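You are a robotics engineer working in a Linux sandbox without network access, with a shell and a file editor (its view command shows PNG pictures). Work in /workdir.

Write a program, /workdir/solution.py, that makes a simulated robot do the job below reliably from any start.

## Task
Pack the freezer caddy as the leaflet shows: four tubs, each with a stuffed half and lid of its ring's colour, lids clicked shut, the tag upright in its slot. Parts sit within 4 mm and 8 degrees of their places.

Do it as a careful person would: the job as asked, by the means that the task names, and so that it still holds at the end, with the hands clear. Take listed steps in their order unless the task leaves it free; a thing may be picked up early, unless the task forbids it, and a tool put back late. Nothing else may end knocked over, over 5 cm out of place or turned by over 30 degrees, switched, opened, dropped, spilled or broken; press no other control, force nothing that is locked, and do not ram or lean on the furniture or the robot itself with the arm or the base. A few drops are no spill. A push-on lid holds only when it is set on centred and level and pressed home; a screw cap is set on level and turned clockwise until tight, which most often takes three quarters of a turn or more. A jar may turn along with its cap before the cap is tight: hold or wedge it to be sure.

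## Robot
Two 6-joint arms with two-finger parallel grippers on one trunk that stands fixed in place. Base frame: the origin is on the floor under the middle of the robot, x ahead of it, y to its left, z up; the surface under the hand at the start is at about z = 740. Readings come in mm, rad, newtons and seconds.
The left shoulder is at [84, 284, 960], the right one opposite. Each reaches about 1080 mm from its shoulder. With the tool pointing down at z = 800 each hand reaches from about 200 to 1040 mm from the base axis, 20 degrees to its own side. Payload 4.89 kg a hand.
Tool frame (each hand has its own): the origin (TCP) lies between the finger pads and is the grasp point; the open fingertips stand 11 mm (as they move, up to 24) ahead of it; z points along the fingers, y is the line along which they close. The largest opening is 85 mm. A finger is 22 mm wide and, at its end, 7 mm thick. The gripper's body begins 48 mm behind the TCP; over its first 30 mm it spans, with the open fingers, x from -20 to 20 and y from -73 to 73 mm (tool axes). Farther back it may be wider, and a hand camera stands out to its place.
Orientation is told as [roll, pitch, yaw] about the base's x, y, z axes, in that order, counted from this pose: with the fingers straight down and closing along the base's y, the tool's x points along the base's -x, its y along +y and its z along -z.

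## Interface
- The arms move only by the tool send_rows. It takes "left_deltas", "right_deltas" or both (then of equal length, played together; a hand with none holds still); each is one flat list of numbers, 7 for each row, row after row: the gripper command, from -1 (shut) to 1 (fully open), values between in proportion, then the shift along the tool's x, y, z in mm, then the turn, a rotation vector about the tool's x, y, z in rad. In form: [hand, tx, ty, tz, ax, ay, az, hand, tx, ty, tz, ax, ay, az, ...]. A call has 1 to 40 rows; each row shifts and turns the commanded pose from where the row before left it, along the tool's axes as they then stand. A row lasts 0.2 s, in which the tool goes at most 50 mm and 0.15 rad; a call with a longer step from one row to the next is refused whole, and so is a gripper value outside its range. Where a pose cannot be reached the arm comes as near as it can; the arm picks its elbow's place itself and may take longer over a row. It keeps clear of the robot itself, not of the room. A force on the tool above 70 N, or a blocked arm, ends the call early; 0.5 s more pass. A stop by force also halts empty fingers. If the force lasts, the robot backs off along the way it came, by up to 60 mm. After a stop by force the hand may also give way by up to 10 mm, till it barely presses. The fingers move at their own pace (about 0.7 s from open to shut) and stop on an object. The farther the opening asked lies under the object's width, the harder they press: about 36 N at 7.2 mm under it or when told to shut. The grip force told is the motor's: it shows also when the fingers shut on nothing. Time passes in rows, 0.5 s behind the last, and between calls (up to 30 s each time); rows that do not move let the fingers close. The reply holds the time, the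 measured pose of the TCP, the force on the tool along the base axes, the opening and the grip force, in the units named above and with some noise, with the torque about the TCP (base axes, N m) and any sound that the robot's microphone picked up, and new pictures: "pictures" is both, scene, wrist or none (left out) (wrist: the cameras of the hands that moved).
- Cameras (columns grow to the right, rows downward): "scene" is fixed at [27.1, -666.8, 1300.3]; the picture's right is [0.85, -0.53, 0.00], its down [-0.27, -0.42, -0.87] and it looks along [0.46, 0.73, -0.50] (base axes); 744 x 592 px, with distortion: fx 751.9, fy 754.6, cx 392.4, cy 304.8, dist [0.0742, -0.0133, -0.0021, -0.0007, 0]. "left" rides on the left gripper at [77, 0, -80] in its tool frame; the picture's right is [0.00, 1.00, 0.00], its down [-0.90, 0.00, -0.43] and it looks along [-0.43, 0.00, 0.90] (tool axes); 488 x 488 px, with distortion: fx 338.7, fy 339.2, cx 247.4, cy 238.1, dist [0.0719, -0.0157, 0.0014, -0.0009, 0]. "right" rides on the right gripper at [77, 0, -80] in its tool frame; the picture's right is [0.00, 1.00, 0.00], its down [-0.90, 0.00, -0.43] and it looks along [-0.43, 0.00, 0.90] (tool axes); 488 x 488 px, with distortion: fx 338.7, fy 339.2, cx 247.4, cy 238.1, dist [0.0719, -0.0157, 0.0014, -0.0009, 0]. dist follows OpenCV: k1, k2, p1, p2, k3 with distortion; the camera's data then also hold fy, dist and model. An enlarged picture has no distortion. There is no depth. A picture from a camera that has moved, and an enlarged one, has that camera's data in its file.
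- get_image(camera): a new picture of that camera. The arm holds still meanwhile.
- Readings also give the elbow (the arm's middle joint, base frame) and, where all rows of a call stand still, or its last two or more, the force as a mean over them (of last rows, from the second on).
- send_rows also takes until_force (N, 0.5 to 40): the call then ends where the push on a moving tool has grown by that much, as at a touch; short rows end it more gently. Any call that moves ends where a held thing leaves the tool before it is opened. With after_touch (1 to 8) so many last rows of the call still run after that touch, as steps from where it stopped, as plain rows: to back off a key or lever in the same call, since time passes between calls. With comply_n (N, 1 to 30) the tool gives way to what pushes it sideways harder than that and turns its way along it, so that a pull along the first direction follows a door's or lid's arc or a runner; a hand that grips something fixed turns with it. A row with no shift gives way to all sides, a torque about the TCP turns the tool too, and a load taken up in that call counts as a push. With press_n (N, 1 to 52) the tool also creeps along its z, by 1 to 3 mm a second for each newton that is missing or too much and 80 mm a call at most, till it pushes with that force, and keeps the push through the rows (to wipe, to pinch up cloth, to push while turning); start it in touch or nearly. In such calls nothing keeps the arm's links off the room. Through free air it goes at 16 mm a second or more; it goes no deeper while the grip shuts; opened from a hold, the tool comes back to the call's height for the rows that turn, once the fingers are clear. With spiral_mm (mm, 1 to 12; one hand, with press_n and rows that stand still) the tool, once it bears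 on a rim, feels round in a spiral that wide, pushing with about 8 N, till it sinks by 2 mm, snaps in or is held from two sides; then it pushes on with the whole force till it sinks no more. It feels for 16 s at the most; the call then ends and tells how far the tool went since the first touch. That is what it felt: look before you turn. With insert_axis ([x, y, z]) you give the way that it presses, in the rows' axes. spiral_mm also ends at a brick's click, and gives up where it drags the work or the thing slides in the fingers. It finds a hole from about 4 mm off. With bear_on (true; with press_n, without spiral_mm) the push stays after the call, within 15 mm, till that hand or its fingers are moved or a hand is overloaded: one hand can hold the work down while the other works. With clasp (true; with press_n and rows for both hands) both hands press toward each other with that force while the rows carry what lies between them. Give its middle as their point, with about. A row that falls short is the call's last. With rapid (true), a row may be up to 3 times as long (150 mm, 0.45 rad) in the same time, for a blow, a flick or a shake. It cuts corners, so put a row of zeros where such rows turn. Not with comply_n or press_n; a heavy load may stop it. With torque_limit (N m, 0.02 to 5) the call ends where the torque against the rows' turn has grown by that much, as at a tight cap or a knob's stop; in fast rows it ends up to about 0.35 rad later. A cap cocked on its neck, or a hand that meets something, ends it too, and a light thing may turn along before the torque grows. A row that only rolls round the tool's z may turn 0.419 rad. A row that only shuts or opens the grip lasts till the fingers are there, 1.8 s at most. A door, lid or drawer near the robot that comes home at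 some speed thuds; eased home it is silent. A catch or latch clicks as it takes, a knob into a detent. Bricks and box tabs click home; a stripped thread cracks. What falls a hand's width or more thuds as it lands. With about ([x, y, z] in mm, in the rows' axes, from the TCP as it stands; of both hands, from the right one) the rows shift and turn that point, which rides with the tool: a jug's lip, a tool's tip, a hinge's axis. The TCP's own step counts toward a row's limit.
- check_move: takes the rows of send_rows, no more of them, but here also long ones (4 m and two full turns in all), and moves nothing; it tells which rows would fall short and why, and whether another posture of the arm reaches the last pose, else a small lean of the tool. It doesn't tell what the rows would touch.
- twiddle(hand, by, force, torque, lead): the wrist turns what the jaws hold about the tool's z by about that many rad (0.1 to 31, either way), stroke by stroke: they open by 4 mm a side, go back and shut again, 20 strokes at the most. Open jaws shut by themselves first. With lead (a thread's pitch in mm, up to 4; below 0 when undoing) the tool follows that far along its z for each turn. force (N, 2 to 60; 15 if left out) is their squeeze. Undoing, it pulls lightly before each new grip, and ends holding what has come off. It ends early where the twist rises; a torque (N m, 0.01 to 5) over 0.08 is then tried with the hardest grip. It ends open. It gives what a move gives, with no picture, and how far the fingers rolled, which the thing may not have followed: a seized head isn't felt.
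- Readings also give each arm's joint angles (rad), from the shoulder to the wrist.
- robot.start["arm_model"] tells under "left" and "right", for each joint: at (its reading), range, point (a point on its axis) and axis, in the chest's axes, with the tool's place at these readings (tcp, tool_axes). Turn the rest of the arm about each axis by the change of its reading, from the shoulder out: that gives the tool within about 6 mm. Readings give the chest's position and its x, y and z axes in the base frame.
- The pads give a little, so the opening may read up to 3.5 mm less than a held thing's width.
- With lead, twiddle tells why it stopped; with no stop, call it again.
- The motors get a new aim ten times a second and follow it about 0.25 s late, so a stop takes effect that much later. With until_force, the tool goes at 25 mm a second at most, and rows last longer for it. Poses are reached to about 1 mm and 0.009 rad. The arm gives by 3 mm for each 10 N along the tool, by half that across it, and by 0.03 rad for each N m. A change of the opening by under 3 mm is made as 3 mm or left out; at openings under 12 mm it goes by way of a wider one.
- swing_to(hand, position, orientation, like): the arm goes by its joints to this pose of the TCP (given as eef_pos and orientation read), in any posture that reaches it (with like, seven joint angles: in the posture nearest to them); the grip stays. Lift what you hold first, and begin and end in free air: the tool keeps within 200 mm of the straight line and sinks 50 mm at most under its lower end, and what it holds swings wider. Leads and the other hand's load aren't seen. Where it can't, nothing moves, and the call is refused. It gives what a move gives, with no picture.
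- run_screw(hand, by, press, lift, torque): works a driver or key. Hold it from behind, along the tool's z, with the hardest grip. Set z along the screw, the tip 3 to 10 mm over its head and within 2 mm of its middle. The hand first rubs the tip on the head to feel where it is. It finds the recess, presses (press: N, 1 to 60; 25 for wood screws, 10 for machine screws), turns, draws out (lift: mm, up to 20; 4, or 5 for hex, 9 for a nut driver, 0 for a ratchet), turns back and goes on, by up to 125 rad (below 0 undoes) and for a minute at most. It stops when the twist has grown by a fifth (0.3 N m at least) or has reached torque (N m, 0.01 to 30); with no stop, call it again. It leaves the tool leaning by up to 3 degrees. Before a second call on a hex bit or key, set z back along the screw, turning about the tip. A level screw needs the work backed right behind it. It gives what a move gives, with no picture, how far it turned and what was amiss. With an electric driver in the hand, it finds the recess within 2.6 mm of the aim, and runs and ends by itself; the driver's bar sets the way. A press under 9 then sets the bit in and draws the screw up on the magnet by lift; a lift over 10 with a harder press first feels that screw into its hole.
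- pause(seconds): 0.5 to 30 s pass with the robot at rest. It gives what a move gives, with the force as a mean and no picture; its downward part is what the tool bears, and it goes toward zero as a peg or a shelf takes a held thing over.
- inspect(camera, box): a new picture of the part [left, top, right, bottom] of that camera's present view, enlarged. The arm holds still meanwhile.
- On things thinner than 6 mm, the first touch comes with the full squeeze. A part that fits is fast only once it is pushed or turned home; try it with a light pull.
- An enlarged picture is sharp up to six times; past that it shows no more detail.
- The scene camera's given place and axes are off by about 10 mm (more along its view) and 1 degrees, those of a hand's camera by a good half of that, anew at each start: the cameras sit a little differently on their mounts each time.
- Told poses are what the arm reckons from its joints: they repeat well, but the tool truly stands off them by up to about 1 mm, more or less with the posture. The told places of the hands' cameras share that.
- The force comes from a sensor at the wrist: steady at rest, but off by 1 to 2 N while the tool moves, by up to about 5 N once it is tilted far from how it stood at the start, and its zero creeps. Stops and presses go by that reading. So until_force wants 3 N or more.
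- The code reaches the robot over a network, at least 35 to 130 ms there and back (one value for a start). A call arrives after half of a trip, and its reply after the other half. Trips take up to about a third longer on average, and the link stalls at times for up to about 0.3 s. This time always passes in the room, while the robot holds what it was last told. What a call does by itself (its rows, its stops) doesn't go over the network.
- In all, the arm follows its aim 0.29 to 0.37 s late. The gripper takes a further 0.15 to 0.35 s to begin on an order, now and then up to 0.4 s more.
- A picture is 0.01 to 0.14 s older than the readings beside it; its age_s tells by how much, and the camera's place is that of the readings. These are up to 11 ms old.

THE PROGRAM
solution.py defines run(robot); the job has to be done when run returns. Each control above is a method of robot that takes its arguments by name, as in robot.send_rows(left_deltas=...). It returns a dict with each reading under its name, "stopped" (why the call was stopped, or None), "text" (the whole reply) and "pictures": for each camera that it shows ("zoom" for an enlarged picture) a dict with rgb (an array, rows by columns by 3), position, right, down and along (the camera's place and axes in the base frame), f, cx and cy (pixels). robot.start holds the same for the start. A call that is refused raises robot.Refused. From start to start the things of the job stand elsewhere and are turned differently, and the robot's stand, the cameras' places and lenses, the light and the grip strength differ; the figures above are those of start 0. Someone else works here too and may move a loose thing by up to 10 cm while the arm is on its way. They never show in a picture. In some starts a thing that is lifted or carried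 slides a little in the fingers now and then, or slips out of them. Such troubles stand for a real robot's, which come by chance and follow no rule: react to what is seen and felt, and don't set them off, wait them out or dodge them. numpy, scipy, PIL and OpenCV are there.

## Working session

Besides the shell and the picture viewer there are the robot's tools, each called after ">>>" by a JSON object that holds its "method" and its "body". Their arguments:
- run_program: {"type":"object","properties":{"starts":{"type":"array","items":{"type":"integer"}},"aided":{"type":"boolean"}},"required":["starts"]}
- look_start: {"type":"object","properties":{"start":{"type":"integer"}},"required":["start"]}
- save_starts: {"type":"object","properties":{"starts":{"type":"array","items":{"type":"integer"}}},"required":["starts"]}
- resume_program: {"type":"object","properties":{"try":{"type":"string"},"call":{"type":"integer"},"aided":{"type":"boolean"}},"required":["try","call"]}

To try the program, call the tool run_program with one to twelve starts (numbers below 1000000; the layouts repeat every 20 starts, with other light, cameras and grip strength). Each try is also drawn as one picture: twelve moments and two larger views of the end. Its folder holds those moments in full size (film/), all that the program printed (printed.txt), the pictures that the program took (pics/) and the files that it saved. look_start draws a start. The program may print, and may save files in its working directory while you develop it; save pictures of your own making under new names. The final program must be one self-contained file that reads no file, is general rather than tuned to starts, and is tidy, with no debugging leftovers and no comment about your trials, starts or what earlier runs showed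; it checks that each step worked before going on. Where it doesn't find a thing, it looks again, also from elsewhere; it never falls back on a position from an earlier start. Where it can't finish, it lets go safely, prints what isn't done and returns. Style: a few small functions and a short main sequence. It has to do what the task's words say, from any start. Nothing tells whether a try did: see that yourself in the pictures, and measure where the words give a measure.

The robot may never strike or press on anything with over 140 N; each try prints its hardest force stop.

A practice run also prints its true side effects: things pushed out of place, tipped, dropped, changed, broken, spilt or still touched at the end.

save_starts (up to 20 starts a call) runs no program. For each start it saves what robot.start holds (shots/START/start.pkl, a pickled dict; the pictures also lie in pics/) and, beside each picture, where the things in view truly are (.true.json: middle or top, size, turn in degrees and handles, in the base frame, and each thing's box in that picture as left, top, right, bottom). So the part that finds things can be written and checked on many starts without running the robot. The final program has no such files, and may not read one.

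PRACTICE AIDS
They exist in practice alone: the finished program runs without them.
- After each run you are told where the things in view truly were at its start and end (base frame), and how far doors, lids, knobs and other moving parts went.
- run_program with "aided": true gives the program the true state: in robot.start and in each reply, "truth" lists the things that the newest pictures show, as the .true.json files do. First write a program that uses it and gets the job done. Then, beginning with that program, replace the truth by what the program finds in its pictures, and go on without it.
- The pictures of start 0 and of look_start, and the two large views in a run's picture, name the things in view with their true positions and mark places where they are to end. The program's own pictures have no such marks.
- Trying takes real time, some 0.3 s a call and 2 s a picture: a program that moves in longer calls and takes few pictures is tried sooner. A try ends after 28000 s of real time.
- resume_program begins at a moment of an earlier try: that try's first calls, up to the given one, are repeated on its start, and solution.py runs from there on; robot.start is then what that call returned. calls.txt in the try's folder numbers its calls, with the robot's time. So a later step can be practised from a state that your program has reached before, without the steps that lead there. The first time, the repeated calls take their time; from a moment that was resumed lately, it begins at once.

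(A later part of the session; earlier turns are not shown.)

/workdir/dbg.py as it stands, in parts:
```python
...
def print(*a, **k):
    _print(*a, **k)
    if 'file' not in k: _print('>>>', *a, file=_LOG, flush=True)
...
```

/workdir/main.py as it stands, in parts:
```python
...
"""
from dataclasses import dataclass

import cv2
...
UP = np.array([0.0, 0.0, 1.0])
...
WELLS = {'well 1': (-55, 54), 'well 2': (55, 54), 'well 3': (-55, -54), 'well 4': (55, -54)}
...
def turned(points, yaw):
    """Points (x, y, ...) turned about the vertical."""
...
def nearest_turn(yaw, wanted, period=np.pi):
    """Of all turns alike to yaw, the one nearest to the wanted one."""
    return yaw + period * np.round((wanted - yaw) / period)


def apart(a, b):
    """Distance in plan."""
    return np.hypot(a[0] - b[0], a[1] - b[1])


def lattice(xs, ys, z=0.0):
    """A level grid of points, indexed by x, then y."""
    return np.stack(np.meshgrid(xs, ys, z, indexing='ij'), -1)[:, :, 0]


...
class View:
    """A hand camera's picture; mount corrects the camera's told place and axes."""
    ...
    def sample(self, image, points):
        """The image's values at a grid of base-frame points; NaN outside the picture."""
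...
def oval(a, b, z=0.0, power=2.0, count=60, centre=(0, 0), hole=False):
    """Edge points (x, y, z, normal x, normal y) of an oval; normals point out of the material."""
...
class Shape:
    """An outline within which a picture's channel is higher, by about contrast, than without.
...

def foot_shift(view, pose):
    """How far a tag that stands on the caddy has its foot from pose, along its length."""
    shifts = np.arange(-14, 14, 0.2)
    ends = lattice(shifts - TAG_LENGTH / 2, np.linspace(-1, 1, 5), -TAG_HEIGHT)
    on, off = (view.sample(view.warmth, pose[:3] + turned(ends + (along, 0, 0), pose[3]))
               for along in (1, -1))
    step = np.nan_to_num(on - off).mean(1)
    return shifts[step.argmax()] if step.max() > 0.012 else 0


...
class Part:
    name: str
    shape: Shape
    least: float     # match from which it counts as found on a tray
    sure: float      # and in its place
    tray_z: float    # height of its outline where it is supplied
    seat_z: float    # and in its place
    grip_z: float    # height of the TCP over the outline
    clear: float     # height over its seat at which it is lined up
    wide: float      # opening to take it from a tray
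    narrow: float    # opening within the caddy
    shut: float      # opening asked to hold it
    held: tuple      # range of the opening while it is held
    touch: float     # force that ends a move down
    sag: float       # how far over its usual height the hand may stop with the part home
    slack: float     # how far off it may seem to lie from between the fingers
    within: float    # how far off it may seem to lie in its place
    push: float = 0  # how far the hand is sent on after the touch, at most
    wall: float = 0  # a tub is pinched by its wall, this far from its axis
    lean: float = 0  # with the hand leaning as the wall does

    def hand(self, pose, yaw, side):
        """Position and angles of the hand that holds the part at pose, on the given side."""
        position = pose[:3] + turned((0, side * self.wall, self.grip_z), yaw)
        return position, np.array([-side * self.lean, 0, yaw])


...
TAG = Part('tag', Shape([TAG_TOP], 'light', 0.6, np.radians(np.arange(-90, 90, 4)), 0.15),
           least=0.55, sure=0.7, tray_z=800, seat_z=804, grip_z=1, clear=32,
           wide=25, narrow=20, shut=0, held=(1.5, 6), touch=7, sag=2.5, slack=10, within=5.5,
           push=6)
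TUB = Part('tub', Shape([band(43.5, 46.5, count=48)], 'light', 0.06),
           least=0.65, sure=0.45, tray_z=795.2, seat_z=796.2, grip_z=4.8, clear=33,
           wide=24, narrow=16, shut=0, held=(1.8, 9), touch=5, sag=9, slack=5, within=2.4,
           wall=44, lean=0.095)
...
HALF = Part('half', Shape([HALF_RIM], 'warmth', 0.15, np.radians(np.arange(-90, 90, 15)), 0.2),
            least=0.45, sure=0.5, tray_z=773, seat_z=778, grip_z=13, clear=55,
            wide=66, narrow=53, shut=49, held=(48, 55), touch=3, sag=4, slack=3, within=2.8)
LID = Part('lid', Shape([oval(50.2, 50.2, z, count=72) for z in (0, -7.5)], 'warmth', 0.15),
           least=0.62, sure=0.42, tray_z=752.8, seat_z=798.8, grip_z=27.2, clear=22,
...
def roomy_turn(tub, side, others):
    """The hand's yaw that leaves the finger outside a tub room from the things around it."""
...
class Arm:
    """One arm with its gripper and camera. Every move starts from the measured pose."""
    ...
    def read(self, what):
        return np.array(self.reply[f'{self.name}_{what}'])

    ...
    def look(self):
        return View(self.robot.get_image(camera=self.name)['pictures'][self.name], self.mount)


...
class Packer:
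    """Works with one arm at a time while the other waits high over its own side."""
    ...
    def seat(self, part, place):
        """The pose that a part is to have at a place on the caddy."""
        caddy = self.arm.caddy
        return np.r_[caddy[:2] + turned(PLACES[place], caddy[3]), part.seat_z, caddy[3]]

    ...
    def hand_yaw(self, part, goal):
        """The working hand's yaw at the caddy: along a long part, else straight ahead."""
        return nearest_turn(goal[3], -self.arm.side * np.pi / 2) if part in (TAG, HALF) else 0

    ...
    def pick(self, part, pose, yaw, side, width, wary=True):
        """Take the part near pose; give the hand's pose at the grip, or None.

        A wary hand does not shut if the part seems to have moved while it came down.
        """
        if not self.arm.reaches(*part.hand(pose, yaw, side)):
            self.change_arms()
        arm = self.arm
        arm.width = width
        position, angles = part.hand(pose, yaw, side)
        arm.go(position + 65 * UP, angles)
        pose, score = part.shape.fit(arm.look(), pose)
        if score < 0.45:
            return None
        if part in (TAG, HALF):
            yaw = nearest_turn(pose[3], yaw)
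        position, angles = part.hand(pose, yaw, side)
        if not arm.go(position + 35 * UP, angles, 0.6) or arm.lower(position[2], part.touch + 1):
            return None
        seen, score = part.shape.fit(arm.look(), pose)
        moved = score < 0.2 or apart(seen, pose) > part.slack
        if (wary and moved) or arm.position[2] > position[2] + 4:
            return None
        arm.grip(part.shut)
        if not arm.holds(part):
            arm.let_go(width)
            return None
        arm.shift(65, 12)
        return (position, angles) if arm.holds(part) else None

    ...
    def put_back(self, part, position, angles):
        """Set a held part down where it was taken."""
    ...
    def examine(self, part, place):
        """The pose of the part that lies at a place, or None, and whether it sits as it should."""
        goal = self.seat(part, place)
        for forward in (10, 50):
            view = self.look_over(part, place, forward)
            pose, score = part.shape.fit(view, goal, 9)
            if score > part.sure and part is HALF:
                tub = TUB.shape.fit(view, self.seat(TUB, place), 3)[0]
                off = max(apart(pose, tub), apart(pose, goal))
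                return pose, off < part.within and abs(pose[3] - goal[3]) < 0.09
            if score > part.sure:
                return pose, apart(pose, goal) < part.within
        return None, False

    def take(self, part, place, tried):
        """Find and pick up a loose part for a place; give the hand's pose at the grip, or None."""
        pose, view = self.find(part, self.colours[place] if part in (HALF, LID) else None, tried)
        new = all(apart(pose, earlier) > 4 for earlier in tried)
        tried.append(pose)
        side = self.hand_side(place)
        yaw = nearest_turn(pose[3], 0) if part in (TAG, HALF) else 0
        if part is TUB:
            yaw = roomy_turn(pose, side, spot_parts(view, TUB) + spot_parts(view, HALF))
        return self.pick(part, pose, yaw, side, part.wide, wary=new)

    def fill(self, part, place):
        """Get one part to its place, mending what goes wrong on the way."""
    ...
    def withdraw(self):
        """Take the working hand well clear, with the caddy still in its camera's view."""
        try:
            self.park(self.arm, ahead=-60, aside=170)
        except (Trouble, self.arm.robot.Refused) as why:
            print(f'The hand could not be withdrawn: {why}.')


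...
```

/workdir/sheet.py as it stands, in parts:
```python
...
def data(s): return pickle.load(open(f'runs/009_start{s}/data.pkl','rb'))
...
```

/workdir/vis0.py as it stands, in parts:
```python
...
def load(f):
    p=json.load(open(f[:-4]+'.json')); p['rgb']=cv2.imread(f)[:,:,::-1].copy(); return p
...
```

```bash
cd /workdir; sed -n 430,500p main.py; ls runs/021_start419 runs/021_start419/pics | head -40; cat runs/021_start419/printed.txt
```

```text
    def reaches(self, position, angles):
        return 'fall short' not in self.robot.check_move(**self.rows(position, angles, 200))['text']

    def look(self):
        return View(self.robot.get_image(camera=self.name)['pictures'][self.name], self.mount)


# --------------------------------------------------------------------------------------- packing

class Packer:
    """Works with one arm at a time while the other waits high over its own side."""

    def __init__(self, robot):
        self.arm, self.idle = Arm(robot, 'right', -1), Arm(robot, 'left', 1)
        self.colours = {}
        self.undone = [(TAG, 'slot')]
        self.undone += [(part, well) for part in (TUB, HALF, LID) for well in WELLS]

    def park(self, arm, ahead=20, aside=400):
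        """Lift a hand high over its own side of the caddy."""
        arm.rise()
        if arm.caddy is not None:
            arm.go((arm.caddy[0] + ahead, arm.caddy[1] + aside * arm.side, PARK_Z))

    def change_arms(self):
        self.park(self.arm)
        self.arm, self.idle = self.idle, self.arm

    def find_caddy(self):
        """Search for the rings, then confirm them from straight above."""
        arm = self.arm
        arm.rise()
        known = [] if arm.caddy is None else [arm.caddy[:2] - (40, 0)]
        for stand in known + CADDY_LOOKOUTS:
            for _ in range(3):
                arm.go((*stand, LOOKOUT_Z - 50))
                view = arm.look()
                pose = spot_caddy(view)
                if pose is None:
                    break
                if apart(pose, np.add(stand, (40, 0))) < 30:
                    pose[3] = (nearest_turn(pose[3], arm.caddy[3], np.pi / 2) if known
                               else slot_turn(view, pose))
                    arm.caddy = self.idle.caddy = np.r_[pose[:2], PLATE_Z, pose[3]]
                    return view, pose
                stand = pose[:2] - (40, 0)
        raise Trouble('the caddy is not to be seen')

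    def calibrate(self):
        """Learn how the working arm's camera sits, from views of the caddy's rings."""
        arm = self.arm
        for _ in range(3):
            views = []
            for x, y, z, yaw in CALIBRATION_VIEWS:
                arm.go((arm.caddy[0] + x, arm.caddy[1] + y, z), (0, 0, yaw))
                views.append(arm.look())
            mount, caddy, misfit = fit_mount(views, arm.caddy)
            if misfit < 0.6:
                arm.mount, arm.caddy = mount, caddy
                return
            print('The views of the caddy disagree; looking again.')
            self.find_caddy()
        raise Trouble(f'the {arm.name} camera could not be calibrated')

    def survey(self):
        """Find the caddy, read its rings' colours and calibrate both cameras."""
        for arm in (self.arm, self.idle):
            arm.rise(LOOKOUT_Z)
        self.idle.go((450, 450 * self.idle.side, PARK_Z))
        view, caddy = self.find_caddy()
runs/021_start419:
calls.txt
data.pkl
film
film.png
log.txt
pics
printed.txt
solution.py

runs/021_start419/pics:
000_left.json
000_left.png
000_right.json
000_right.png
000_scene.json
000_scene.png
006_right.json
006_right.png
009_right.json
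009_right.png
013_left.json
013_left.png
016_left.json
016_left.png
018_left.json
018_left.png
021_left.json
021_left.png
023_left.json
023_left.png
027_right.json
027_right.png
029_right.json
029_right.png
032_right.json
032_right.png
034_right.json
034_right.png
037_right.json
The half is not in its place yet; trying again.
The caddy is packed.
```

View /workdir/start0/pics/000_scene.png

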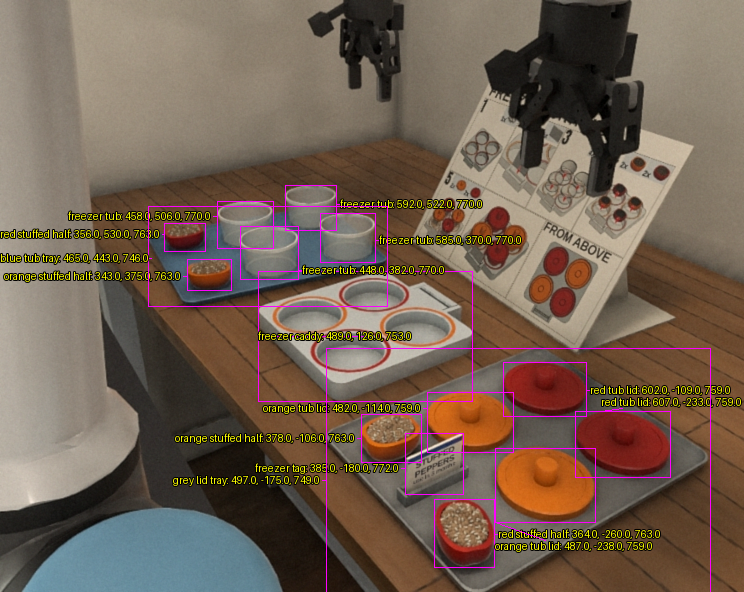

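```bash
cd /workdir; grep -n "half" runs/021_start419/log.txt | head -80; grep -n "thud" -B6 -A6 runs/021_start419/log.txt | cut -c1-230
```

```text
63:    FIT 18 take<fill half [351.5, 245.4, 773.0] -3.1 d [0.6, -1.5, 0.0] -3.1 q 0.76
64:    FIT 18 take<fill half [332.9, 401.4, 773.0] 14.7 d [-1.5, -0.1, 0.0] -0.3 q 0.99
93:    FIT 23 take<fill half [350.7, 245.5, 773.0] -2.6 d [0.6, -1.5, 0.0] -2.6 q 0.76
94:    FIT 23 take<fill half [332.2, 401.5, 773.0] 13.0 d [0.1, -0.0, 0.0] -2.0 q 0.99
124:    FIT 28 take<fill half [351.3, 245.5, 773.0] -3.2 d [0.5, -1.4, 0.0] -3.2 q 0.74
125:    FIT 28 take<fill half [332.8, 401.3, 773.0] 13.4 d [-0.0, -0.1, 0.0] -1.6 q 0.99
150:    FIT 33 take<fill half [351.1, 245.4, 773.0] -2.8 d [-0.1, -1.9, 0.0] -2.8 q 0.75
151:    FIT 33 take<fill half [332.5, 401.3, 773.0] 13.5 d [0.8, -0.6, 0.0] -1.5 q 0.99
172:    FIT 38 find<take half [332.7, 401.4, 773.0] 12.9 d [-0.6, 0.5, 0.0] -2.1 q 0.99
174:    FIT 39 pick<take half [332.4, 402.1, 773.0] 16.1 d [-0.3, 0.7, 0.0] 3.2 q 1.0
177:    FIT 40 pick<take half [332.3, 402.2, 773.0] 14.5 d [-0.1, 0.0, 0.0] -1.6 q 1.0
186:    FIT 42 line_up<deliver half [592.5, 94.0, 833.1] 268.0 d [1.0, 1.4, 0.1] -1.6 q 0.95
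191:    FIT 43 line_up<deliver half [591.9, 91.6, 833.3] 269.7 d [0.4, -1.0, 0.3] 0.2 q 0.94
193:    FIT 44 line_up<deliver half [591.3, 92.8, 832.7] 269.2 d [-0.2, 0.3, -0.3] -0.3 q 0.94
200:    FIT 45 examine<fill half [590.2, 92.9, 778.0] 268.9 d [-1.5, 1.0, 0.0] -0.6 q 0.92
203:    FIT 46 find<take half [350.8, 245.6, 773.0] -2.8 d [0.1, -1.3, 0.0] -2.8 q 0.77
205:    FIT 47 pick<take half [351.5, 247.2, 773.0] -1.9 d [0.7, 1.5, 0.0] 0.8 q 0.99
208:    FIT 48 pick<take half [351.2, 247.4, 773.0] -2.5 d [-0.3, 0.3, 0.0] -0.5 q 1.0
217:    FIT 50 line_up<deliver half [591.8, -17.5, 830.8] 265.7 d [1.2, 1.0, -2.2] -3.9 q 0.96
219:    FIT 51 line_up<deliver half [590.1, -17.9, 833.0] 269.1 d [-0.5, 0.5, 0.0] -0.5 q 0.95
226:    FIT 52 examine<fill half [590.2, -18.8, 778.0] 269.8 d [-0.6, -0.9, 0.0] 0.2 q 0.95
231:    FIT 54 find<take half [371.8, -197.6, 773.0] -3.9 d [-0.3, 1.5, 0.0] -3.9 q 0.87
232:    FIT 54 find<take half [592.2, -14.1, 773.0] -89.2 d [-0.4, 0.5, 0.0] 0.8 q 0.98
234:    FIT 55 pick<take half [372.4, -198.1, 773.0] -3.1 d [0.6, -0.5, 0.0] 0.8 q 0.99
237:    FIT 56 pick<take half [372.1, -198.1, 773.0] -2.2 d [-0.3, -0.0, 0.0] 0.9 q 0.74
246:    FIT 58 line_up<deliver half [482.4, 92.1, 832.7] 265.3 d [-0.5, -0.5, -0.3] -4.4 q 1.0
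251:    FIT 59 line_up<deliver half [482.3, 91.9, 833.4] 269.1 d [-0.5, -0.7, 0.4] -0.6 q 1.0
253:    FIT 60 line_up<deliver half [482.6, 92.9, 833.3] 269.8 d [-0.2, 0.4, 0.3] 0.1 q 1.0
260:    FIT 61 examine<fill half [483.4, 93.6, 778.0] 269.9 d [0.6, 1.0, 0.0] 0.2 q 0.99
263:    FIT 62 find<take half [377.5, -346.6, 773.0] 7.4 d [-0.0, 0.4, 0.0] 7.4 q 0.86
265:    FIT 63 pick<take half [377.8, -346.4, 773.0] 7.5 d [0.3, 0.2, 0.0] 0.1 q 1.0
269:    FIT 64 pick<take half [377.3, -346.3, 773.0] 8.1 d [-0.4, 0.1, 0.0] 0.6 q 0.68
282:    FIT 66 examine<fill half [481.9, -17.0, 778.0] 269.5 d [0.0, 0.0, 0.0] 0.0 q 0.0
284:    FIT 67 examine<fill half [481.9, -17.0, 778.0] 269.5 d [0.0, 0.0, 0.0] 0.0 q 0.0
285:>>> The half is not in its place yet; trying again.
287:    FIT 68 find<take half [376.5, -160.5, 773.0] 41.3 d [-0.2, 0.3, 0.0] -3.7 q 0.64
289:    FIT 69 pick<take half [376.0, -159.0, 773.0] 41.5 d [-0.5, 1.5, 0.0] 0.2 q 0.64
292:    FIT 70 pick<take half [376.3, -158.1, 773.0] 39.2 d [0.3, 0.9, 0.0] -2.3 q 0.51
301:    FIT 72 line_up<deliver half [481.0, -16.5, 832.6] 267.2 d [-0.6, 0.8, -0.4] -2.3 q 0.49
304:    FIT 73 line_up<deliver half [480.5, -18.9, 834.5] 269.8 d [-1.1, -1.6, 1.5] 0.3 q 0.49
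306:    FIT 74 line_up<deliver half [481.7, -17.3, 833.0] 269.3 d [0.1, 0.0, 0.0] -0.2 q 0.5
313:    FIT 75 examine<fill half [481.2, -19.6, 778.0] 267.6 d [-0.4, -2.6, 0.0] -1.9 q 0.61
267-r 339.8 pick<take [377.4, -346.6, 821.1] [0.0, 0.0, 0.127] e [-0.4, -0.2, 0.1] F [0.4, 1.1, -0.4] op 65.5 0.0 
268-r 342.3 lower<pick [377.5, -346.8, 785.6] [0.0, 0.0, 0.127] e [0.1, -0.2, -0.4] F [0.1, 0.8, 0.1] op 65.5 0.1 
269-    FIT 64 pick<take half [377.3, -346.3, 773.0] 8.1 d [-0.4, 0.1, 0.0] 0.6 q 0.68
270-r 344.1 grip<pick [377.5, -346.8, 785.9] [0.0, 0.0, 0.127] e [0.0, 0.0, 0.3] F [0.1, 0.6, 0.7] op 50.4 4.8 
271-r 346.2 pick<take [376.9, -346.4, 850.6] [0.0, 0.0, 0.127] e [-0.6, 0.4, -0.3] F [0.6, 0.5, -1.4] op 50.4 4.8 
272-r 347.8 rise<look_over [377.1, -346.6, 904.4] [0.0, 0.0, 0.127] e [0.2, -0.2, -0.6] F [0.3, 1.0, -1.2] op 50.4 4.6 
273:r 349.9 look_over<aim [440.5, -115.6, 906.0] [0.002, 0.002, 0.997] e [-42.1, -153.2, 1.0] F [0.8, 0.5, 0.2] op 48.6 0.1 ['heard: thud', 'stopped in row 8 (right hand): the held thing left the tool; the comma']
274-r 351.8 look_over<aim [482.6, 37.9, 905.0] [-0.002, -0.001, 1.565] e [-0.0, 0.3, 0.0] F [0.4, 0.8, -0.4] op 48.6 0.1 
275-    FIT 65 sight<aim caddy [536.4, 37.5, 766.0] 269.5 d [-0.2, 0.1, 0.0] -0.2 q 0.49
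276-    FIT 65 sight<aim tub [481.7, -17.6, 796.2] 269.5 d [-0.2, -0.5, 0.0] -0.0 q 1.0
277-r 353.2 line_up<deliver [481.9, -17.9, 880.1] [-0.002, -0.003, 1.564] e [0.1, -0.6, 0.1] F [0.0, 1.0, -0.5] op 48.6 0.0 
278-r 354.4 line_up<deliver [481.0, -17.2, 846.4] [0.002, 0.006, 1.564] e [-0.8, 0.1, 0.4] F [-0.3, 0.8, -0.9] op 48.6 0.1 
279-r 355.5 line_up<deliver [481.8, -17.7, 845.5] [-0.002, -0.003, 1.555] e [-0.0, -0.4, -0.5] F [0.0, 1.0, -0.5] op 48.6 0.0 
```

```bash
cd /workdir; cat > inv.py <<'EOF'
import pickle, glob, numpy as np, sys
from main import *
def feats(view, pose):
    mid = pose[:3] + turned(lattice(np.linspace(-15, 15, 21), np.linspace(-11, 11, 15), 6.0), pose[3])
    w = view.sample(view.warmth, mid); l = view.sample(view.light, mid)
    rim = pose[:3] + turned(oval(29.2, 23, power=2.35)[:, :3], pose[3])
    r = view.sample(view.warmth, rim[None])
    return np.nanmedian(w), np.nanmedian(r), np.nanstd(l)
rows = []
for f in sorted(glob.glob('runs/01[5-9]*/data.pkl') + glob.glob('runs/021*/data.pkl')):
    try: D = pickle.load(open(f, 'rb'))
    except Exception: continue
    for i, d in enumerate(D):
        for n, p, s in d['fits']:
            if n == 'half' and s > 0.4:
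                v = View(d['pic'], d['mount'])
                rows.append((f.split('/')[1], i, d['tag'].split('<')[0], s, *feats(v, p), d['pos'][2] - p[2]))
pickle.dump(rows, open('my/inv.pkl', 'wb'))
for tag in sorted({r[2] for r in rows}):
    R = [r for r in rows if r[2] == tag]
    ratio = np.array([r[4] / r[5] for r in R])
    print(tag, len(R), np.round(np.nanpercentile(ratio, [0, 1, 50, 95, 99, 100]), 2))
    for k in np.argsort(-ratio)[:8]: print('    ', R[k][:3], np.round(R[k][3:], 2), round(ratio[k], 2))
EOF
python3 inv.py
```

```text
find 605 [0.28 0.28 0.39 0.56 0.62 0.92]
     ('021_start419', 68, 'find') [6.400e-01 4.600e-01 5.000e-01 1.200e-01 3.453e+02] 0.92
     ('015_start108', 23, 'find') [7.700e-01 1.700e-01 2.700e-01 1.200e-01 3.464e+02] 0.65
     ('015_start108', 18, 'find') [7.500e-01 1.700e-01 2.700e-01 1.300e-01 3.464e+02] 0.64
     ('015_start108', 33, 'find') [7.600e-01 1.700e-01 2.700e-01 1.200e-01 3.479e+02] 0.64
     ('015_start108', 45, 'find') [7.600e-01 1.700e-01 2.700e-01 1.200e-01 3.467e+02] 0.64
     ('015_start108', 28, 'find') [7.700e-01 1.700e-01 2.700e-01 1.300e-01 3.443e+02] 0.64
     ('015_start121', 18, 'find') [7.400e-01 1.800e-01 2.900e-01 1.000e-01 3.468e+02] 0.63
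     ('015_start121', 23, 'find') [7.400e-01 1.800e-01 2.900e-01 1.000e-01 3.467e+02] 0.62
line_up 316 [0.25 0.26 0.34 0.41 0.48 1.44]
     ('021_start419', 73, 'line_up') [ 0.49  0.45  0.31  0.14 12.68] 1.44
     ('021_start419', 72, 'line_up') [ 0.49  0.47  0.33  0.12 13.45] 1.43
     ('021_start419', 74, 'line_up') [ 0.5   0.45  0.32  0.14 12.59] 1.38
     ('015_start114', 42, 'line_up') [ 0.9   0.15  0.31  0.27 11.75] 0.48
     ('015_start114', 48, 'line_up') [ 0.83  0.15  0.33  0.24 12.11] 0.45
     ('019_start310', 42, 'line_up') [ 0.94  0.14  0.33  0.28 12.06] 0.42
     ('019_start305', 45, 'line_up') [ 0.94  0.17  0.41  0.27 12.51] 0.42
     ('021_start303', 42, 'line_up') [ 0.96  0.17  0.41  0.28 12.82] 0.41
look_over 177 [0.26 0.27 0.36 0.47 0.49 1.04]
     ('021_start419', 75, 'look_over') [6.100e-01 3.900e-01 3.800e-01 8.000e-02 1.269e+02] 1.04
     ('016_start227', 47, 'look_over') [  0.93   0.16   0.32   0.18 127.  ] 0.5
     ('016_start217', 43, 'look_over') [  0.94   0.16   0.33   0.19 126.5 ] 0.49
     ('015_start114', 49, 'look_over') [  0.91   0.15   0.31   0.16 127.4 ] 0.48
     ('016_start213', 43, 'look_over') [  0.91   0.17   0.36   0.18 127.6 ] 0.48
     ('019_start310', 44, 'look_over') [  0.88   0.14   0.29   0.19 127.2 ] 0.47
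     ('021_start419', 45, 'look_over') [  0.92   0.15   0.32   0.2  127.3 ] 0.47
     ('021_start310', 47, 'look_over') [  0.88   0.14   0.29   0.18 126.8 ] 0.47
pick 374 [0.23 0.25 0.34 0.43 0.46 0.92]
     ('021_start419', 70, 'pick') [ 0.51  0.43  0.47  0.1  12.5 ] 0.92
     ('021_start419', 69, 'pick') [ 0.64  0.42  0.49  0.08 78.5 ] 0.85
     ('016_start35', 62, 'pick') [ 0.94  0.16  0.33  0.2  13.  ] 0.47
     ('019_start305', 66, 'pick') [ 1.    0.18  0.38  0.21 12.9 ] 0.46
     ('019_start317', 61, 'pick') [ 0.73  0.16  0.35  0.21 13.9 ] 0.46
     ('021_start419', 64, 'pick') [ 0.68  0.16  0.34  0.24 12.6 ] 0.46
     ('015_start110', 61, 'pick') [ 0.68  0.17  0.37  0.21 13.2 ] 0.46
     ('021_start317', 61, 'pick') [ 0.7   0.16  0.36  0.2  12.6 ] 0.46
```

```bash
cd /workdir; python3 - <<'EOF'
import pickle, glob, numpy as np, cv2
s = pickle.load(open(sorted(glob.glob('shots/*/start.pkl'))[0], 'rb'))
m = s['arm_model']['right']
print(m if not isinstance(m, dict) else {k: v for k, v in m.items()})
D = pickle.load(open('runs/021_start419/data.pkl', 'rb'))
ims = [D[i]['pic']['rgb'] for i in (68, 69, 70, 72)]
cv2.imwrite('my/inv.png', cv2.cvtColor(np.vstack([np.hstack(ims[:2]), np.hstack(ims[2:])]).astype(np.uint8), cv2.COLOR_RGB2BGR))
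for i in (62, 68): print(D[i]['hand'], D[i]['mount'].tolist(), D[i]['caddy'].tolist())
for i in (38,46): print(D[i]['hand'], D[i]['mount'].tolist(), D[i]['caddy'].tolist())
EOF
sed -n 283,296p runs/021_start419/log.txt | cut -c1-200; awk '$0 ~ /34[0-9]\.|35[0-9]\.|36[0-9]\./' runs/021_start419/calls.txt | cut -c1-120 | head -40
```

```text
{'at': [0.25447, 0.10664, 0.0, 1.67464, 1.78268, 1.56975, 0.25499], 'range': [[-2.96706, 2.96706], [-1.65806, 1.95477], [0.0, 0.0], [0.03491, 2.86234], [-1.15192, 4.76475], [-2.96706, 2.96706], [-3.05433, 3.05433]], 'point': [[60.0, -420.0, 0.0], [25.3, -286.4, 0.0], [25.3, -286.4, 0.0], [102.0, -401.8, 422.6], [473.1, -305.4, 340.7], [441.1, -182.5, 340.7], [538.0, -157.2, 240.8]], 'axis': [[0.0, 0.0, 1.0], [-0.2517, 0.9678, 0.0], [0.0, 0.0, 0.0], [-0.2517, 0.9678, 0.0], [0.2517, -0.9678, 0.0], [-0.9678, -0.2517, -0.0013], [0.001, 0.0013, -1.0]], 'slides': [False, False, False, False, False, False, False], 'tcp': [538.1, -157.0, 98.7], 'tool_axes': [[-1.0, 0.0007, -0.001], [0.0007, 1.0, 0.0013], [0.001, 0.0013, -1.0]]}
right [10.258500519142242, 0.431951089212264, -2.300882419491514, -0.006881811677210326, -0.001455056524920547, 0.0016818961301721766] [536.6044038511222, 37.391313108050014, 766.0, 4.707725596288326]
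right [10.258500519142242, 0.431951089212264, -2.300882419491514, -0.006881811677210326, -0.001455056524920547, 0.0016818961301721766] [536.422015312221, 37.48845631287388, 766.0, 4.703490969754584]
left [-1.7189262648899317, 0.4487058308588728, 3.538231889912272, -0.0015340071398608184, 0.004193813662009116, -0.014785119995688384] [536.9742013792024, 37.16801250290473, 766.0, 4.704469724917898]
left [-1.7189262648899317, 0.4487058308588728, 3.538231889912272, -0.0015340071398608184, 0.004193813662009116, -0.014785119995688384] [537.3034359608812, 37.318776246982715, 766.0, 4.704553267295871]
r 364.0 look_over<examine [482.5, 33.1, 905.2] [0.002, 0.007, 1.564] e [0.1, 0.1, 0.2] F [0.6, 0.3, -0.5] op 48.6 0.0 
    FIT 67 examine<fill half [481.9, -17.0, 778.0] 269.5 d [0.0, 0.0, 0.0] 0.0 q 0.0
>>> The half is not in its place yet; trying again.
r 367.6 find<take [456.6, -293.5, 1118.3] [0.007, -0.002, 0.002] e [0.2, -1.0, -1.7] F [0.3, 1.1, -0.9] op 48.6 0.2 
    FIT 68 find<take half [376.5, -160.5, 773.0] 41.3 d [-0.2, 0.3, 0.0] -3.7 q 0.64
r 370.4 pick<take [376.1, -161.0, 851.5] [0.0, 0.003, 0.719] e [-0.4, -0.5, 0.5] F [0.6, 0.3, 0.1] op 66.8 0.1 
    FIT 69 pick<take half [376.0, -159.0, 773.0] 41.5 d [-0.5, 1.5, 0.0] 0.2 q 0.64
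r 371.6 pick<take [375.9, -158.9, 820.8] [0.0, 0.003, 0.719] e [-0.1, 0.1, -0.2] F [0.7, 0.7, -0.2] op 66.8 0.1 
r 374.0 lower<pick [375.5, -158.2, 785.5] [0.0, 0.003, 0.719] e [-0.4, 0.7, -0.5] F [0.6, 1.2, 0.5] op 66.8 0.0 
    FIT 70 pick<take half [376.3, -158.1, 773.0] 39.2 d [0.3, 0.9, 0.0] -2.3 q 0.51
r 375.6 grip<pick [375.6, -158.3, 785.6] [-0.002, 0.003, 0.719] e [0.1, -0.1, 0.1] F [0.8, 0.5, 0.5] op 49.7 2.3 
r 377.8 pick<take [375.5, -158.6, 850.5] [0.0, 0.003, 0.719] e [-0.1, -0.3, -0.1] F [0.4, 1.1, -1.5] op 49.3 2.0 
r 379.3 rise<look_over [375.6, -158.7, 905.2] [0.0, 0.003, 0.719] e [0.1, -0.1, 0.2] F [0.8, 1.0, -1.7] op 49.3 1.9 
r 381.6 look_over<aim [481.5, 38.2, 904.8] [0.002, 0.0, 1.569] e [-0.9, 0.2, -0.2] F [-0.1, 0.7, -0.9] op 49.3 1.6 
246 342.3 s send_rows
247 342.3 s get_image
248 344.1 s send_rows
249 346.2 s send_rows
250 347.8 s send_rows
251 349.9 s send_rows
252 351.8 s send_rows
253 351.9 s get_image
254 353.2 s send_rows
255 354.4 s send_rows
256 355.5 s send_rows
257 356.6 s pause
258 357.8 s pause
259 358.9 s pause
260 360.1 s pause
261 361.6 s send_rows
262 362.8 s send_rows
263 362.8 s get_image
264 364.0 s send_rows
265 364.1 s get_image
266 367.6 s send_rows
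267 367.6 s get_image
268 368.1 s check_move
```

View /workdir/my/inv.png

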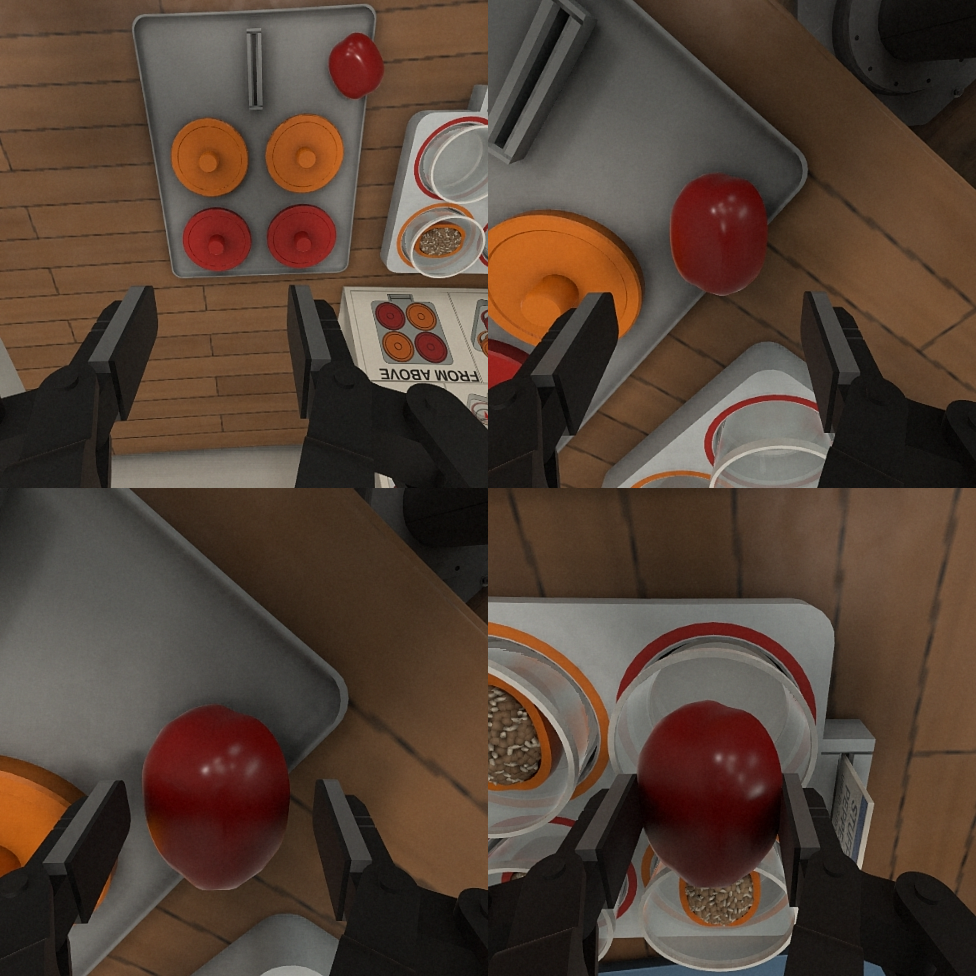

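```bash
cd /workdir; python3 - <<'EOF'
s = open('main.py').read()
def rep(a, b, n=1):
    global s
    assert s.count(a) == n, (a, s.count(a))
    s = s.replace(a, b)
rep("from dataclasses import dataclass\n", "from dataclasses import dataclass, replace\n")
rep('''def foot_shift(view, pose):''', '''def lies_face_down(view, pose):
    """Whether a half shows its coloured skin in the middle, where the dull stuffing should be."""
    middle, rim = (view.sample(view.warmth, pose[:3] + turned(marks[None, :, :3], pose[3]))
                   for marks in (oval(9, 7), oval(29.2, 23, power=2.4)))
    return np.nanmedian(middle) > 0.75 * np.nanmedian(rim)


def foot_shift(view, pose):''')
rep('''    lean: float = 0  # with the hand leaning as the wall does
''', '''    lean: float = 0  # with the hand leaning as the wall does
    tilt: float = 0  # pitch of the hand, away from its camera
    long: bool = False
''')
rep('''        position = pose[:3] + turned((0, side * self.wall, self.grip_z), yaw)
        return position, np.array([-side * self.lean, 0, yaw])
''', '''        back, up = self.grip_z * np.sin(self.tilt), self.grip_z * np.cos(self.tilt)
        position = pose[:3] + turned((back, side * self.wall, up), yaw)
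        return position, np.array([-side * self.lean, self.tilt, yaw])
''')
rep("           push=6)\n", "           push=6, long=True)\n")
rep("touch=3, sag=4, slack=3, within=2.8)\n", '''touch=3, sag=4, slack=3, within=2.8,
            long=True)
UPTURNED = replace(HALF, shape=Shape([oval(33, 26, power=2.4)], 'warmth', 0.15),
                   tray_z=759, grip_z=17, narrow=66, tilt=0.87)
''')
rep("-self.arm.side * np.pi / 2) if part in (TAG, HALF) else 0", "-self.arm.side * np.pi / 2) if part.long else 0")
rep("        if part in (TAG, HALF):\n", "        if part.long:\n")
rep("nearest_turn(pose[3], 0) if part in (TAG, HALF) else 0", "nearest_turn(pose[3], 0) if part.long else 0")
rep('''                off = max(apart(pose, tub), apart(pose, goal))
                return pose, off < part.within and abs(pose[3] - goal[3]) < 0.09
''', '''                centred = max(apart(pose, tub), apart(pose, goal)) < part.within
                straight = abs(pose[3] - goal[3]) < 0.09
                return pose, centred and straight and not lies_face_down(view, pose)
''')
rep('''    def take(self, part, place, tried):''', '''    def turn_over(self, pose, yaw):
        """Stand a half that lies face down on its end, a little past it, so it rolls upright."""
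        print('A half lies face down; turning it over.')
        pose = np.r_[pose[:2], UPTURNED.tray_z, pose[3]]
        grip = self.pick(UPTURNED, pose, yaw, 0, UPTURNED.wide, wary=False)
        if grip is not None:
            self.put_back(UPTURNED, pose[:3] + 30 * UP, grip[1] - (0, 1.7, 0))

    def take(self, part, place, tried):''')
rep('''        if part is TUB:
            yaw = roomy_turn(''', '''        if part is HALF and lies_face_down(view, pose):
            self.turn_over(pose, yaw)
            return None
        if part is TUB:
            yaw = roomy_turn(''')
open('main.py', 'w').write(s)
EOF
cat > flip.py <<'EOF'

# ---- development only: go on from the fallen half
def _run(robot):
    p = Packer(robot)
    p.arm.mount = np.array([10.2585, 0.43195, -2.30088, -0.0068818, -0.001455, 0.00168]); p.arm.caddy = np.array([536.42, 37.49, 766.0, 4.70349])
    p.idle.mount = np.array([-1.71893, 0.4487, 3.53823, -0.001534, 0.0041938, -0.014785]); p.idle.caddy = np.array([537.3, 37.32, 766.0, 4.70455])
    well = min(WELLS, key=lambda w: apart(p.seat(HALF, w), (482, -17)))
    p.colours = {well: 'red'}
    _go = Arm.grip
    def g(self, w):
        _go(self, w); self.look(); robot.get_image(camera='scene')
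    Arm.grip = g
    p.fill(HALF, well)
    p.withdraw()
EOF
cat main.py dbg.py flip.py > solution.py; python3 -c "import solution" ; rm -f log.txt
```

```text
(no output)
```

>>> {"method": "resume_program", "body": {"try": "021_start419", "call": 265}}

```text
start 419: the program crashed; ended at 421 s after 45 calls; force stops 0; side effects: none; picture: runs/025_start419/film.png
truly, at the start (base frame, mm): freezer caddy middle [523.0, 37.0, 753.0], turned -90.0 degrees; freezer tub middle [555.0, 434.0, 770.0], turned 41.0 degrees; red stuffed half middle [333.0, 402.0, 763.0], turned 15.0 degrees; freezer tub middle [591.0, 264.0, 770.0], turned 125.0 degrees; orange stuffed half middle [372.0, -199.0, 763.0], turned -4.0 degrees; freezer tub middle [438.0, 398.0, 770.0], turned -83.0 degrees; orange stuffed half middle [351.0, 247.0, 763.0], turned -2.0 degrees; freezer tub middle [452.0, 275.0, 770.0], turned -83.0 degrees; red stuffed half middle [378.0, -347.0, 763.0], turned 7.0 degrees; freezer tag middle [379.0, -273.0, 772.0], turned 2.0 degrees; red tub lid middle [597.0, -203.0, 759.0], turned -88.0 degrees; orange tub lid middle [477.0, -207.0, 759.0], turned -88.0 degrees; orange tub lid middle [481.0, -331.0, 759.0], turned -88.0 degrees; red tub lid middle [601.0, -326.0, 759.0], turned -88.0 degrees; grey lid tray middle [491.0, -269.0, 749.0], turned -88.0 degrees; freezer leaflet middle [785.0, 81.0, 873.0], turned -91.0 degrees
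truly, at the end (base frame, mm): freezer caddy middle [523.0, 37.0, 753.0], turned -90.0 degrees; freezer tub middle [484.0, 92.0, 771.0], turned 42.0 degrees; red stuffed half middle [590.0, 93.0, 768.0], turned -91.0 degrees; freezer tub middle [482.0, -18.0, 771.0], turned 125.0 degrees; orange stuffed half middle [484.0, 93.0, 768.0], turned 89.0 degrees; freezer tub middle [591.0, 93.0, 771.0], turned -83.0 degrees; orange stuffed half middle [590.0, -18.0, 768.0], turned -90.0 degrees; freezer tub middle [590.0, -19.0, 771.0], turned -82.0 degrees; red stuffed half middle [415.0, -170.0, 769.0], turned -31.0 degrees; freezer tag middle [412.0, 40.0, 776.0], turned 90.0 degrees; red tub lid middle [597.0, -203.0, 759.0], turned -88.0 degrees; orange tub lid middle [477.0, -207.0, 759.0], turned -88.0 degrees; orange tub lid middle [481.0, -331.0, 759.0], turned -88.0 degrees; red tub lid middle [601.0, -326.0, 759.0], turned -88.0 degrees; grey lid tray middle [491.0, -269.0, 749.0], turned -88.0 degrees
A half lies face down; turning it over.
Missed the half; looking again.
Traceback (most recent call last):
  File "solution.py", line 853, in run
    try: _run(robot)
         ~~~~^^^^^^^
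  File "solution.py", line 867, in _run
    p.fill(HALF, well)
    ~~~~~~^^^^^^^^^^^^
  File "solution.py", line 750, in fill
    grip = self.take(part, place, tried)
  File "solution.py", line 733, in take
    pose, view = self.find(part, self.colours[place] if part in (HALF, LID) else None, tried)
                 ~~~~~~~~~^^^^^^^^^^^^^^^^^^^^^^^^^^^^^^^^^^^^^^^^^^^^^^^^^^^^^^^^^^^^^^^^^^^
  File "solution.py", line 553, in find
    raise Trouble(f'no loose {part.name} is to be seen')
<run_path>.Trouble: no loose half is to be seen
```

```bash
cd /workdir; cut -c1-200 runs/025_start419/log.txt | head -40; python3 - <<'EOF'
import glob, cv2, numpy as np
fs = sorted(glob.glob('runs/025_start419/pics/*.png')); print([f.split('/')[-1] for f in fs])
EOF
```

```text
r 367.6 find<take [456.8, -292.9, 1119.2] [0.0, 0.002, -0.002] e [0.4, -0.4, -0.8] F [0.7, 1.4, -0.9] op 85.0 0.1 
    FIT 0 find<take half [376.1, -160.3, 773.0] 33.8 d [-0.9, 0.6, 0.0] 3.8 q 0.62
>>> A half lies face down; turning it over.
r 370.8 pick<turn_over [387.2, -152.2, 834.6] [0.002, 0.871, 0.591] e [0.3, 0.9, -0.4] F [0.1, 3.2, 0.9] op 66.5 0.2 
    FIT 1 pick<turn_over caddy [375.3, -160.1, 759.0] 26.3 d [-0.7, 0.2, 0.0] -7.5 q 0.78
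r 372.2 pick<turn_over [387.1, -154.6, 805.5] [0.007, 0.867, 0.463] e [0.1, -0.3, 0.5] F [0.5, 3.4, 1.4] op 66.5 0.0 
r 374.8 lower<pick [386.8, -154.7, 769.5] [0.007, 0.867, 0.463] e [-0.3, -0.1, -0.5] F [0.6, 3.3, 1.2] op 66.5 0.0 
    FIT 2 pick<turn_over caddy [372.1, -163.4, 759.0] 21.5 d [-3.2, -3.3, 0.0] -4.8 q 0.77
r 377.0 grip<pick [387.0, -154.7, 769.7] [0.005, 0.868, 0.461] e [0.2, 0.0, 0.2] F [0.8, 3.1, 0.5] op 49.7 9.4 ['stopped in row 2 (right hand): the held thing left the tool; the comma']
r 378.1 grip<pick [387.0, -154.6, 769.8] [0.005, 0.868, 0.461] e [0.0, 0.1, 0.1] F [1.0, 3.1, 1.3] op 49.3 7.4 
r 380.4 pick<turn_over [386.8, -154.6, 835.4] [0.005, 0.868, 0.461] e [-0.2, 0.0, 0.6] F [0.4, 3.6, -0.2] op 49.3 6.8 
r 382.0 rise<put_back [386.7, -154.7, 904.5] [0.005, 0.868, 0.461] e [-0.1, -0.1, -0.5] F [-0.2, 3.7, -0.1] op 49.3 6.7 
r 385.5 put_back<turn_over [376.2, -159.6, 905.2] [-0.004, -0.733, 0.461] e [0.1, 0.7, 0.2] F [0.6, -2.1, -2.6] op 49.3 7.1 ['right hand out of reach, approached as far as the arm can: row 14 (row']
r 386.4 put_back<turn_over [376.1, -159.6, 903.3] [-0.004, -0.733, 0.461] e [0.0, 0.7, 69.3] F [0.3, -1.7, -2.1] op 49.3 6.2 ['right hand out of reach, approached as far as the arm can: row 1 (row ']
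r 387.4 put_back<turn_over [376.2, -159.6, 903.3] [-0.004, -0.733, 0.461] e [0.1, 0.7, 69.3] F [0.6, -1.6, -2.4] op 49.3 6.5 ['right hand out of reach, approached as far as the arm can: row 1 (row ']
r 388.3 put_back<turn_over [376.2, -159.6, 903.3] [-0.004, -0.733, 0.461] e [0.1, 0.7, 69.3] F [0.4, -1.8, -2.2] op 49.3 6.5 ['right hand out of reach, approached as far as the arm can: row 1 (row ']
r 389.2 put_back<turn_over [376.2, -159.5, 903.3] [-0.004, -0.733, 0.461] e [0.1, 0.8, 69.3] F [0.4, -1.7, -2.0] op 49.3 6.6 ['right hand out of reach, approached as far as the arm can: row 1 (row ']
r 390.2 lower<put_back [376.3, -159.7, 902.2] [-0.004, -0.733, 0.461] e [0.1, -0.2, 123.2] F [0.4, -1.3, -2.0] op 49.3 6.8 ['right hand out of reach, approached as far as the arm can: row 1 (row ']
r 391.9 grip<let_go [376.3, -159.8, 902.2] [-0.004, -0.733, 0.461] e [0.0, -0.1, 0.0] F [0.5, -1.4, -1.6] op 66.5 0.1 ['heard: thud']
r 393.8 let_go<put_back [376.4, -159.6, 927.1] [-0.004, -0.733, 0.461] e [0.1, 0.2, -0.1] F [0.3, -0.8, -1.8] op 66.5 0.0 
r 395.1 rise<let_go [376.1, -160.6, 967.4] [-0.004, -0.733, 0.459] e [-0.3, -1.0, 0.3] F [0.8, -1.3, -1.4] op 66.5 0.1 
>>> Missed the half; looking again.
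r 397.5 find<take [457.1, -292.4, 1119.4] [0.0, 0.0, 0.005] e [0.7, 0.1, -0.6] F [0.2, 1.3, -0.1] op 66.5 0.0 
r 399.6 park<change_arms [556.3, -362.7, 1179.2] [0.001, 0.001, -0.002] e [-0.1, -0.2, -0.8] F [0.1, 1.1, -0.4] op 66.5 0.1 
l 401.3 find<take [457.1, 366.6, 1120.0] [0.002, -0.002, 0.003] e [-0.2, -0.7, 0.0] F [0.9, 1.3, 0.3] op 85.0 0.1 
    FIT 6 find<take half [592.6, 89.1, 773.0] -92.2 d [-0.1, 0.6, 0.0] -2.2 q 0.92
l 403.2 find<take [577.5, 306.8, 1119.6] [-0.005, 0.004, -0.005] e [0.2, -0.5, -0.4] F [0.7, 0.7, 1.2] op 85.0 0.0 
    FIT 7 find<take half [591.4, 89.6, 773.0] -92.0 d [0.8, -1.7, 0.0] -2.0 q 0.94
l 405.3 park<change_arms [556.5, 437.5, 1180.3] [0.002, -0.002, 0.003] e [-0.8, 0.2, 0.3] F [0.5, -0.2, 0.5] op 85.0 0.0 
r 407.1 find<take [576.4, -232.9, 1120.8] [0.001, 0.001, -0.002] e [-0.0, -0.4, 0.8] F [0.5, 1.0, -0.4] op 66.5 0.0 
r 409.6 find<take [376.4, -363.0, 1119.4] [0.003, 0.0, -0.002] e [-0.0, -0.5, -0.6] F [1.0, 0.9, -0.6] op 66.5 0.1 
r 411.9 park<change_arms [556.7, -361.3, 1180.2] [-0.003, -0.002, 0.007] e [0.3, 1.2, 0.2] F [0.4, 0.6, -0.4] op 66.5 0.0 
l 413.8 find<take [377.6, 437.1, 1120.0] [0.003, -0.002, 0.003] e [0.3, -0.2, 0.0] F [1.0, 0.0, 0.7] op 85.0 0.1 
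l 416.3 find<take [436.1, 187.4, 1120.4] [-0.005, 0.0, -0.005] e [-1.2, 0.1, 0.4] F [0.5, 1.2, 0.4] op 85.0 0.1 
    FIT 11 find<take half [592.8, 91.6, 773.0] -91.8 d [1.6, -0.0, 0.0] -1.8 q 0.98
l 419.1 park<change_arms [557.3, 437.1, 1180.4] [0.0, 0.003, 0.004] e [0.0, -0.2, 0.4] F [0.7, 0.1, 0.6] op 85.0 0.0 
r 421.4 find<take [437.1, -112.2, 1120.3] [0.002, 0.002, -0.004] e [0.7, 0.3, 0.3] F [0.9, 0.4, -0.4] op 66.5 0.1 
    FIT 12 find<take half [592.2, 95.7, 773.0] -90.1 d [0.5, -0.7, 0.0] -0.1 q 1.0
['304_right.png', '306_right.png', '309_right.png', '313_right.png', '316_right.png', '317_scene.png', '327_right.png', '328_scene.png', '332_right.png', '335_left.png', '337_left.png', '340_right.png', '342_right.png', '346_left.png', '348_left.png', '351_right.png']
```

```bash
cd /workdir; python3 - <<'EOF'
import cv2, numpy as np
p = 'runs/025_start419/pics/'
a = [cv2.imread(p + f) for f in ('309_right.png', '316_right.png', '332_right.png')]
b = [cv2.imread(p + f) for f in ('317_scene.png', '328_scene.png')]
top = np.hstack(a); bot = np.hstack(b)
cv2.imwrite('my/flip1.png', np.vstack([np.pad(top, ((0,0),(0,bot.shape[1]-top.shape[1]),(0,0))), bot]))
EOF
```

```text
(no output)
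```

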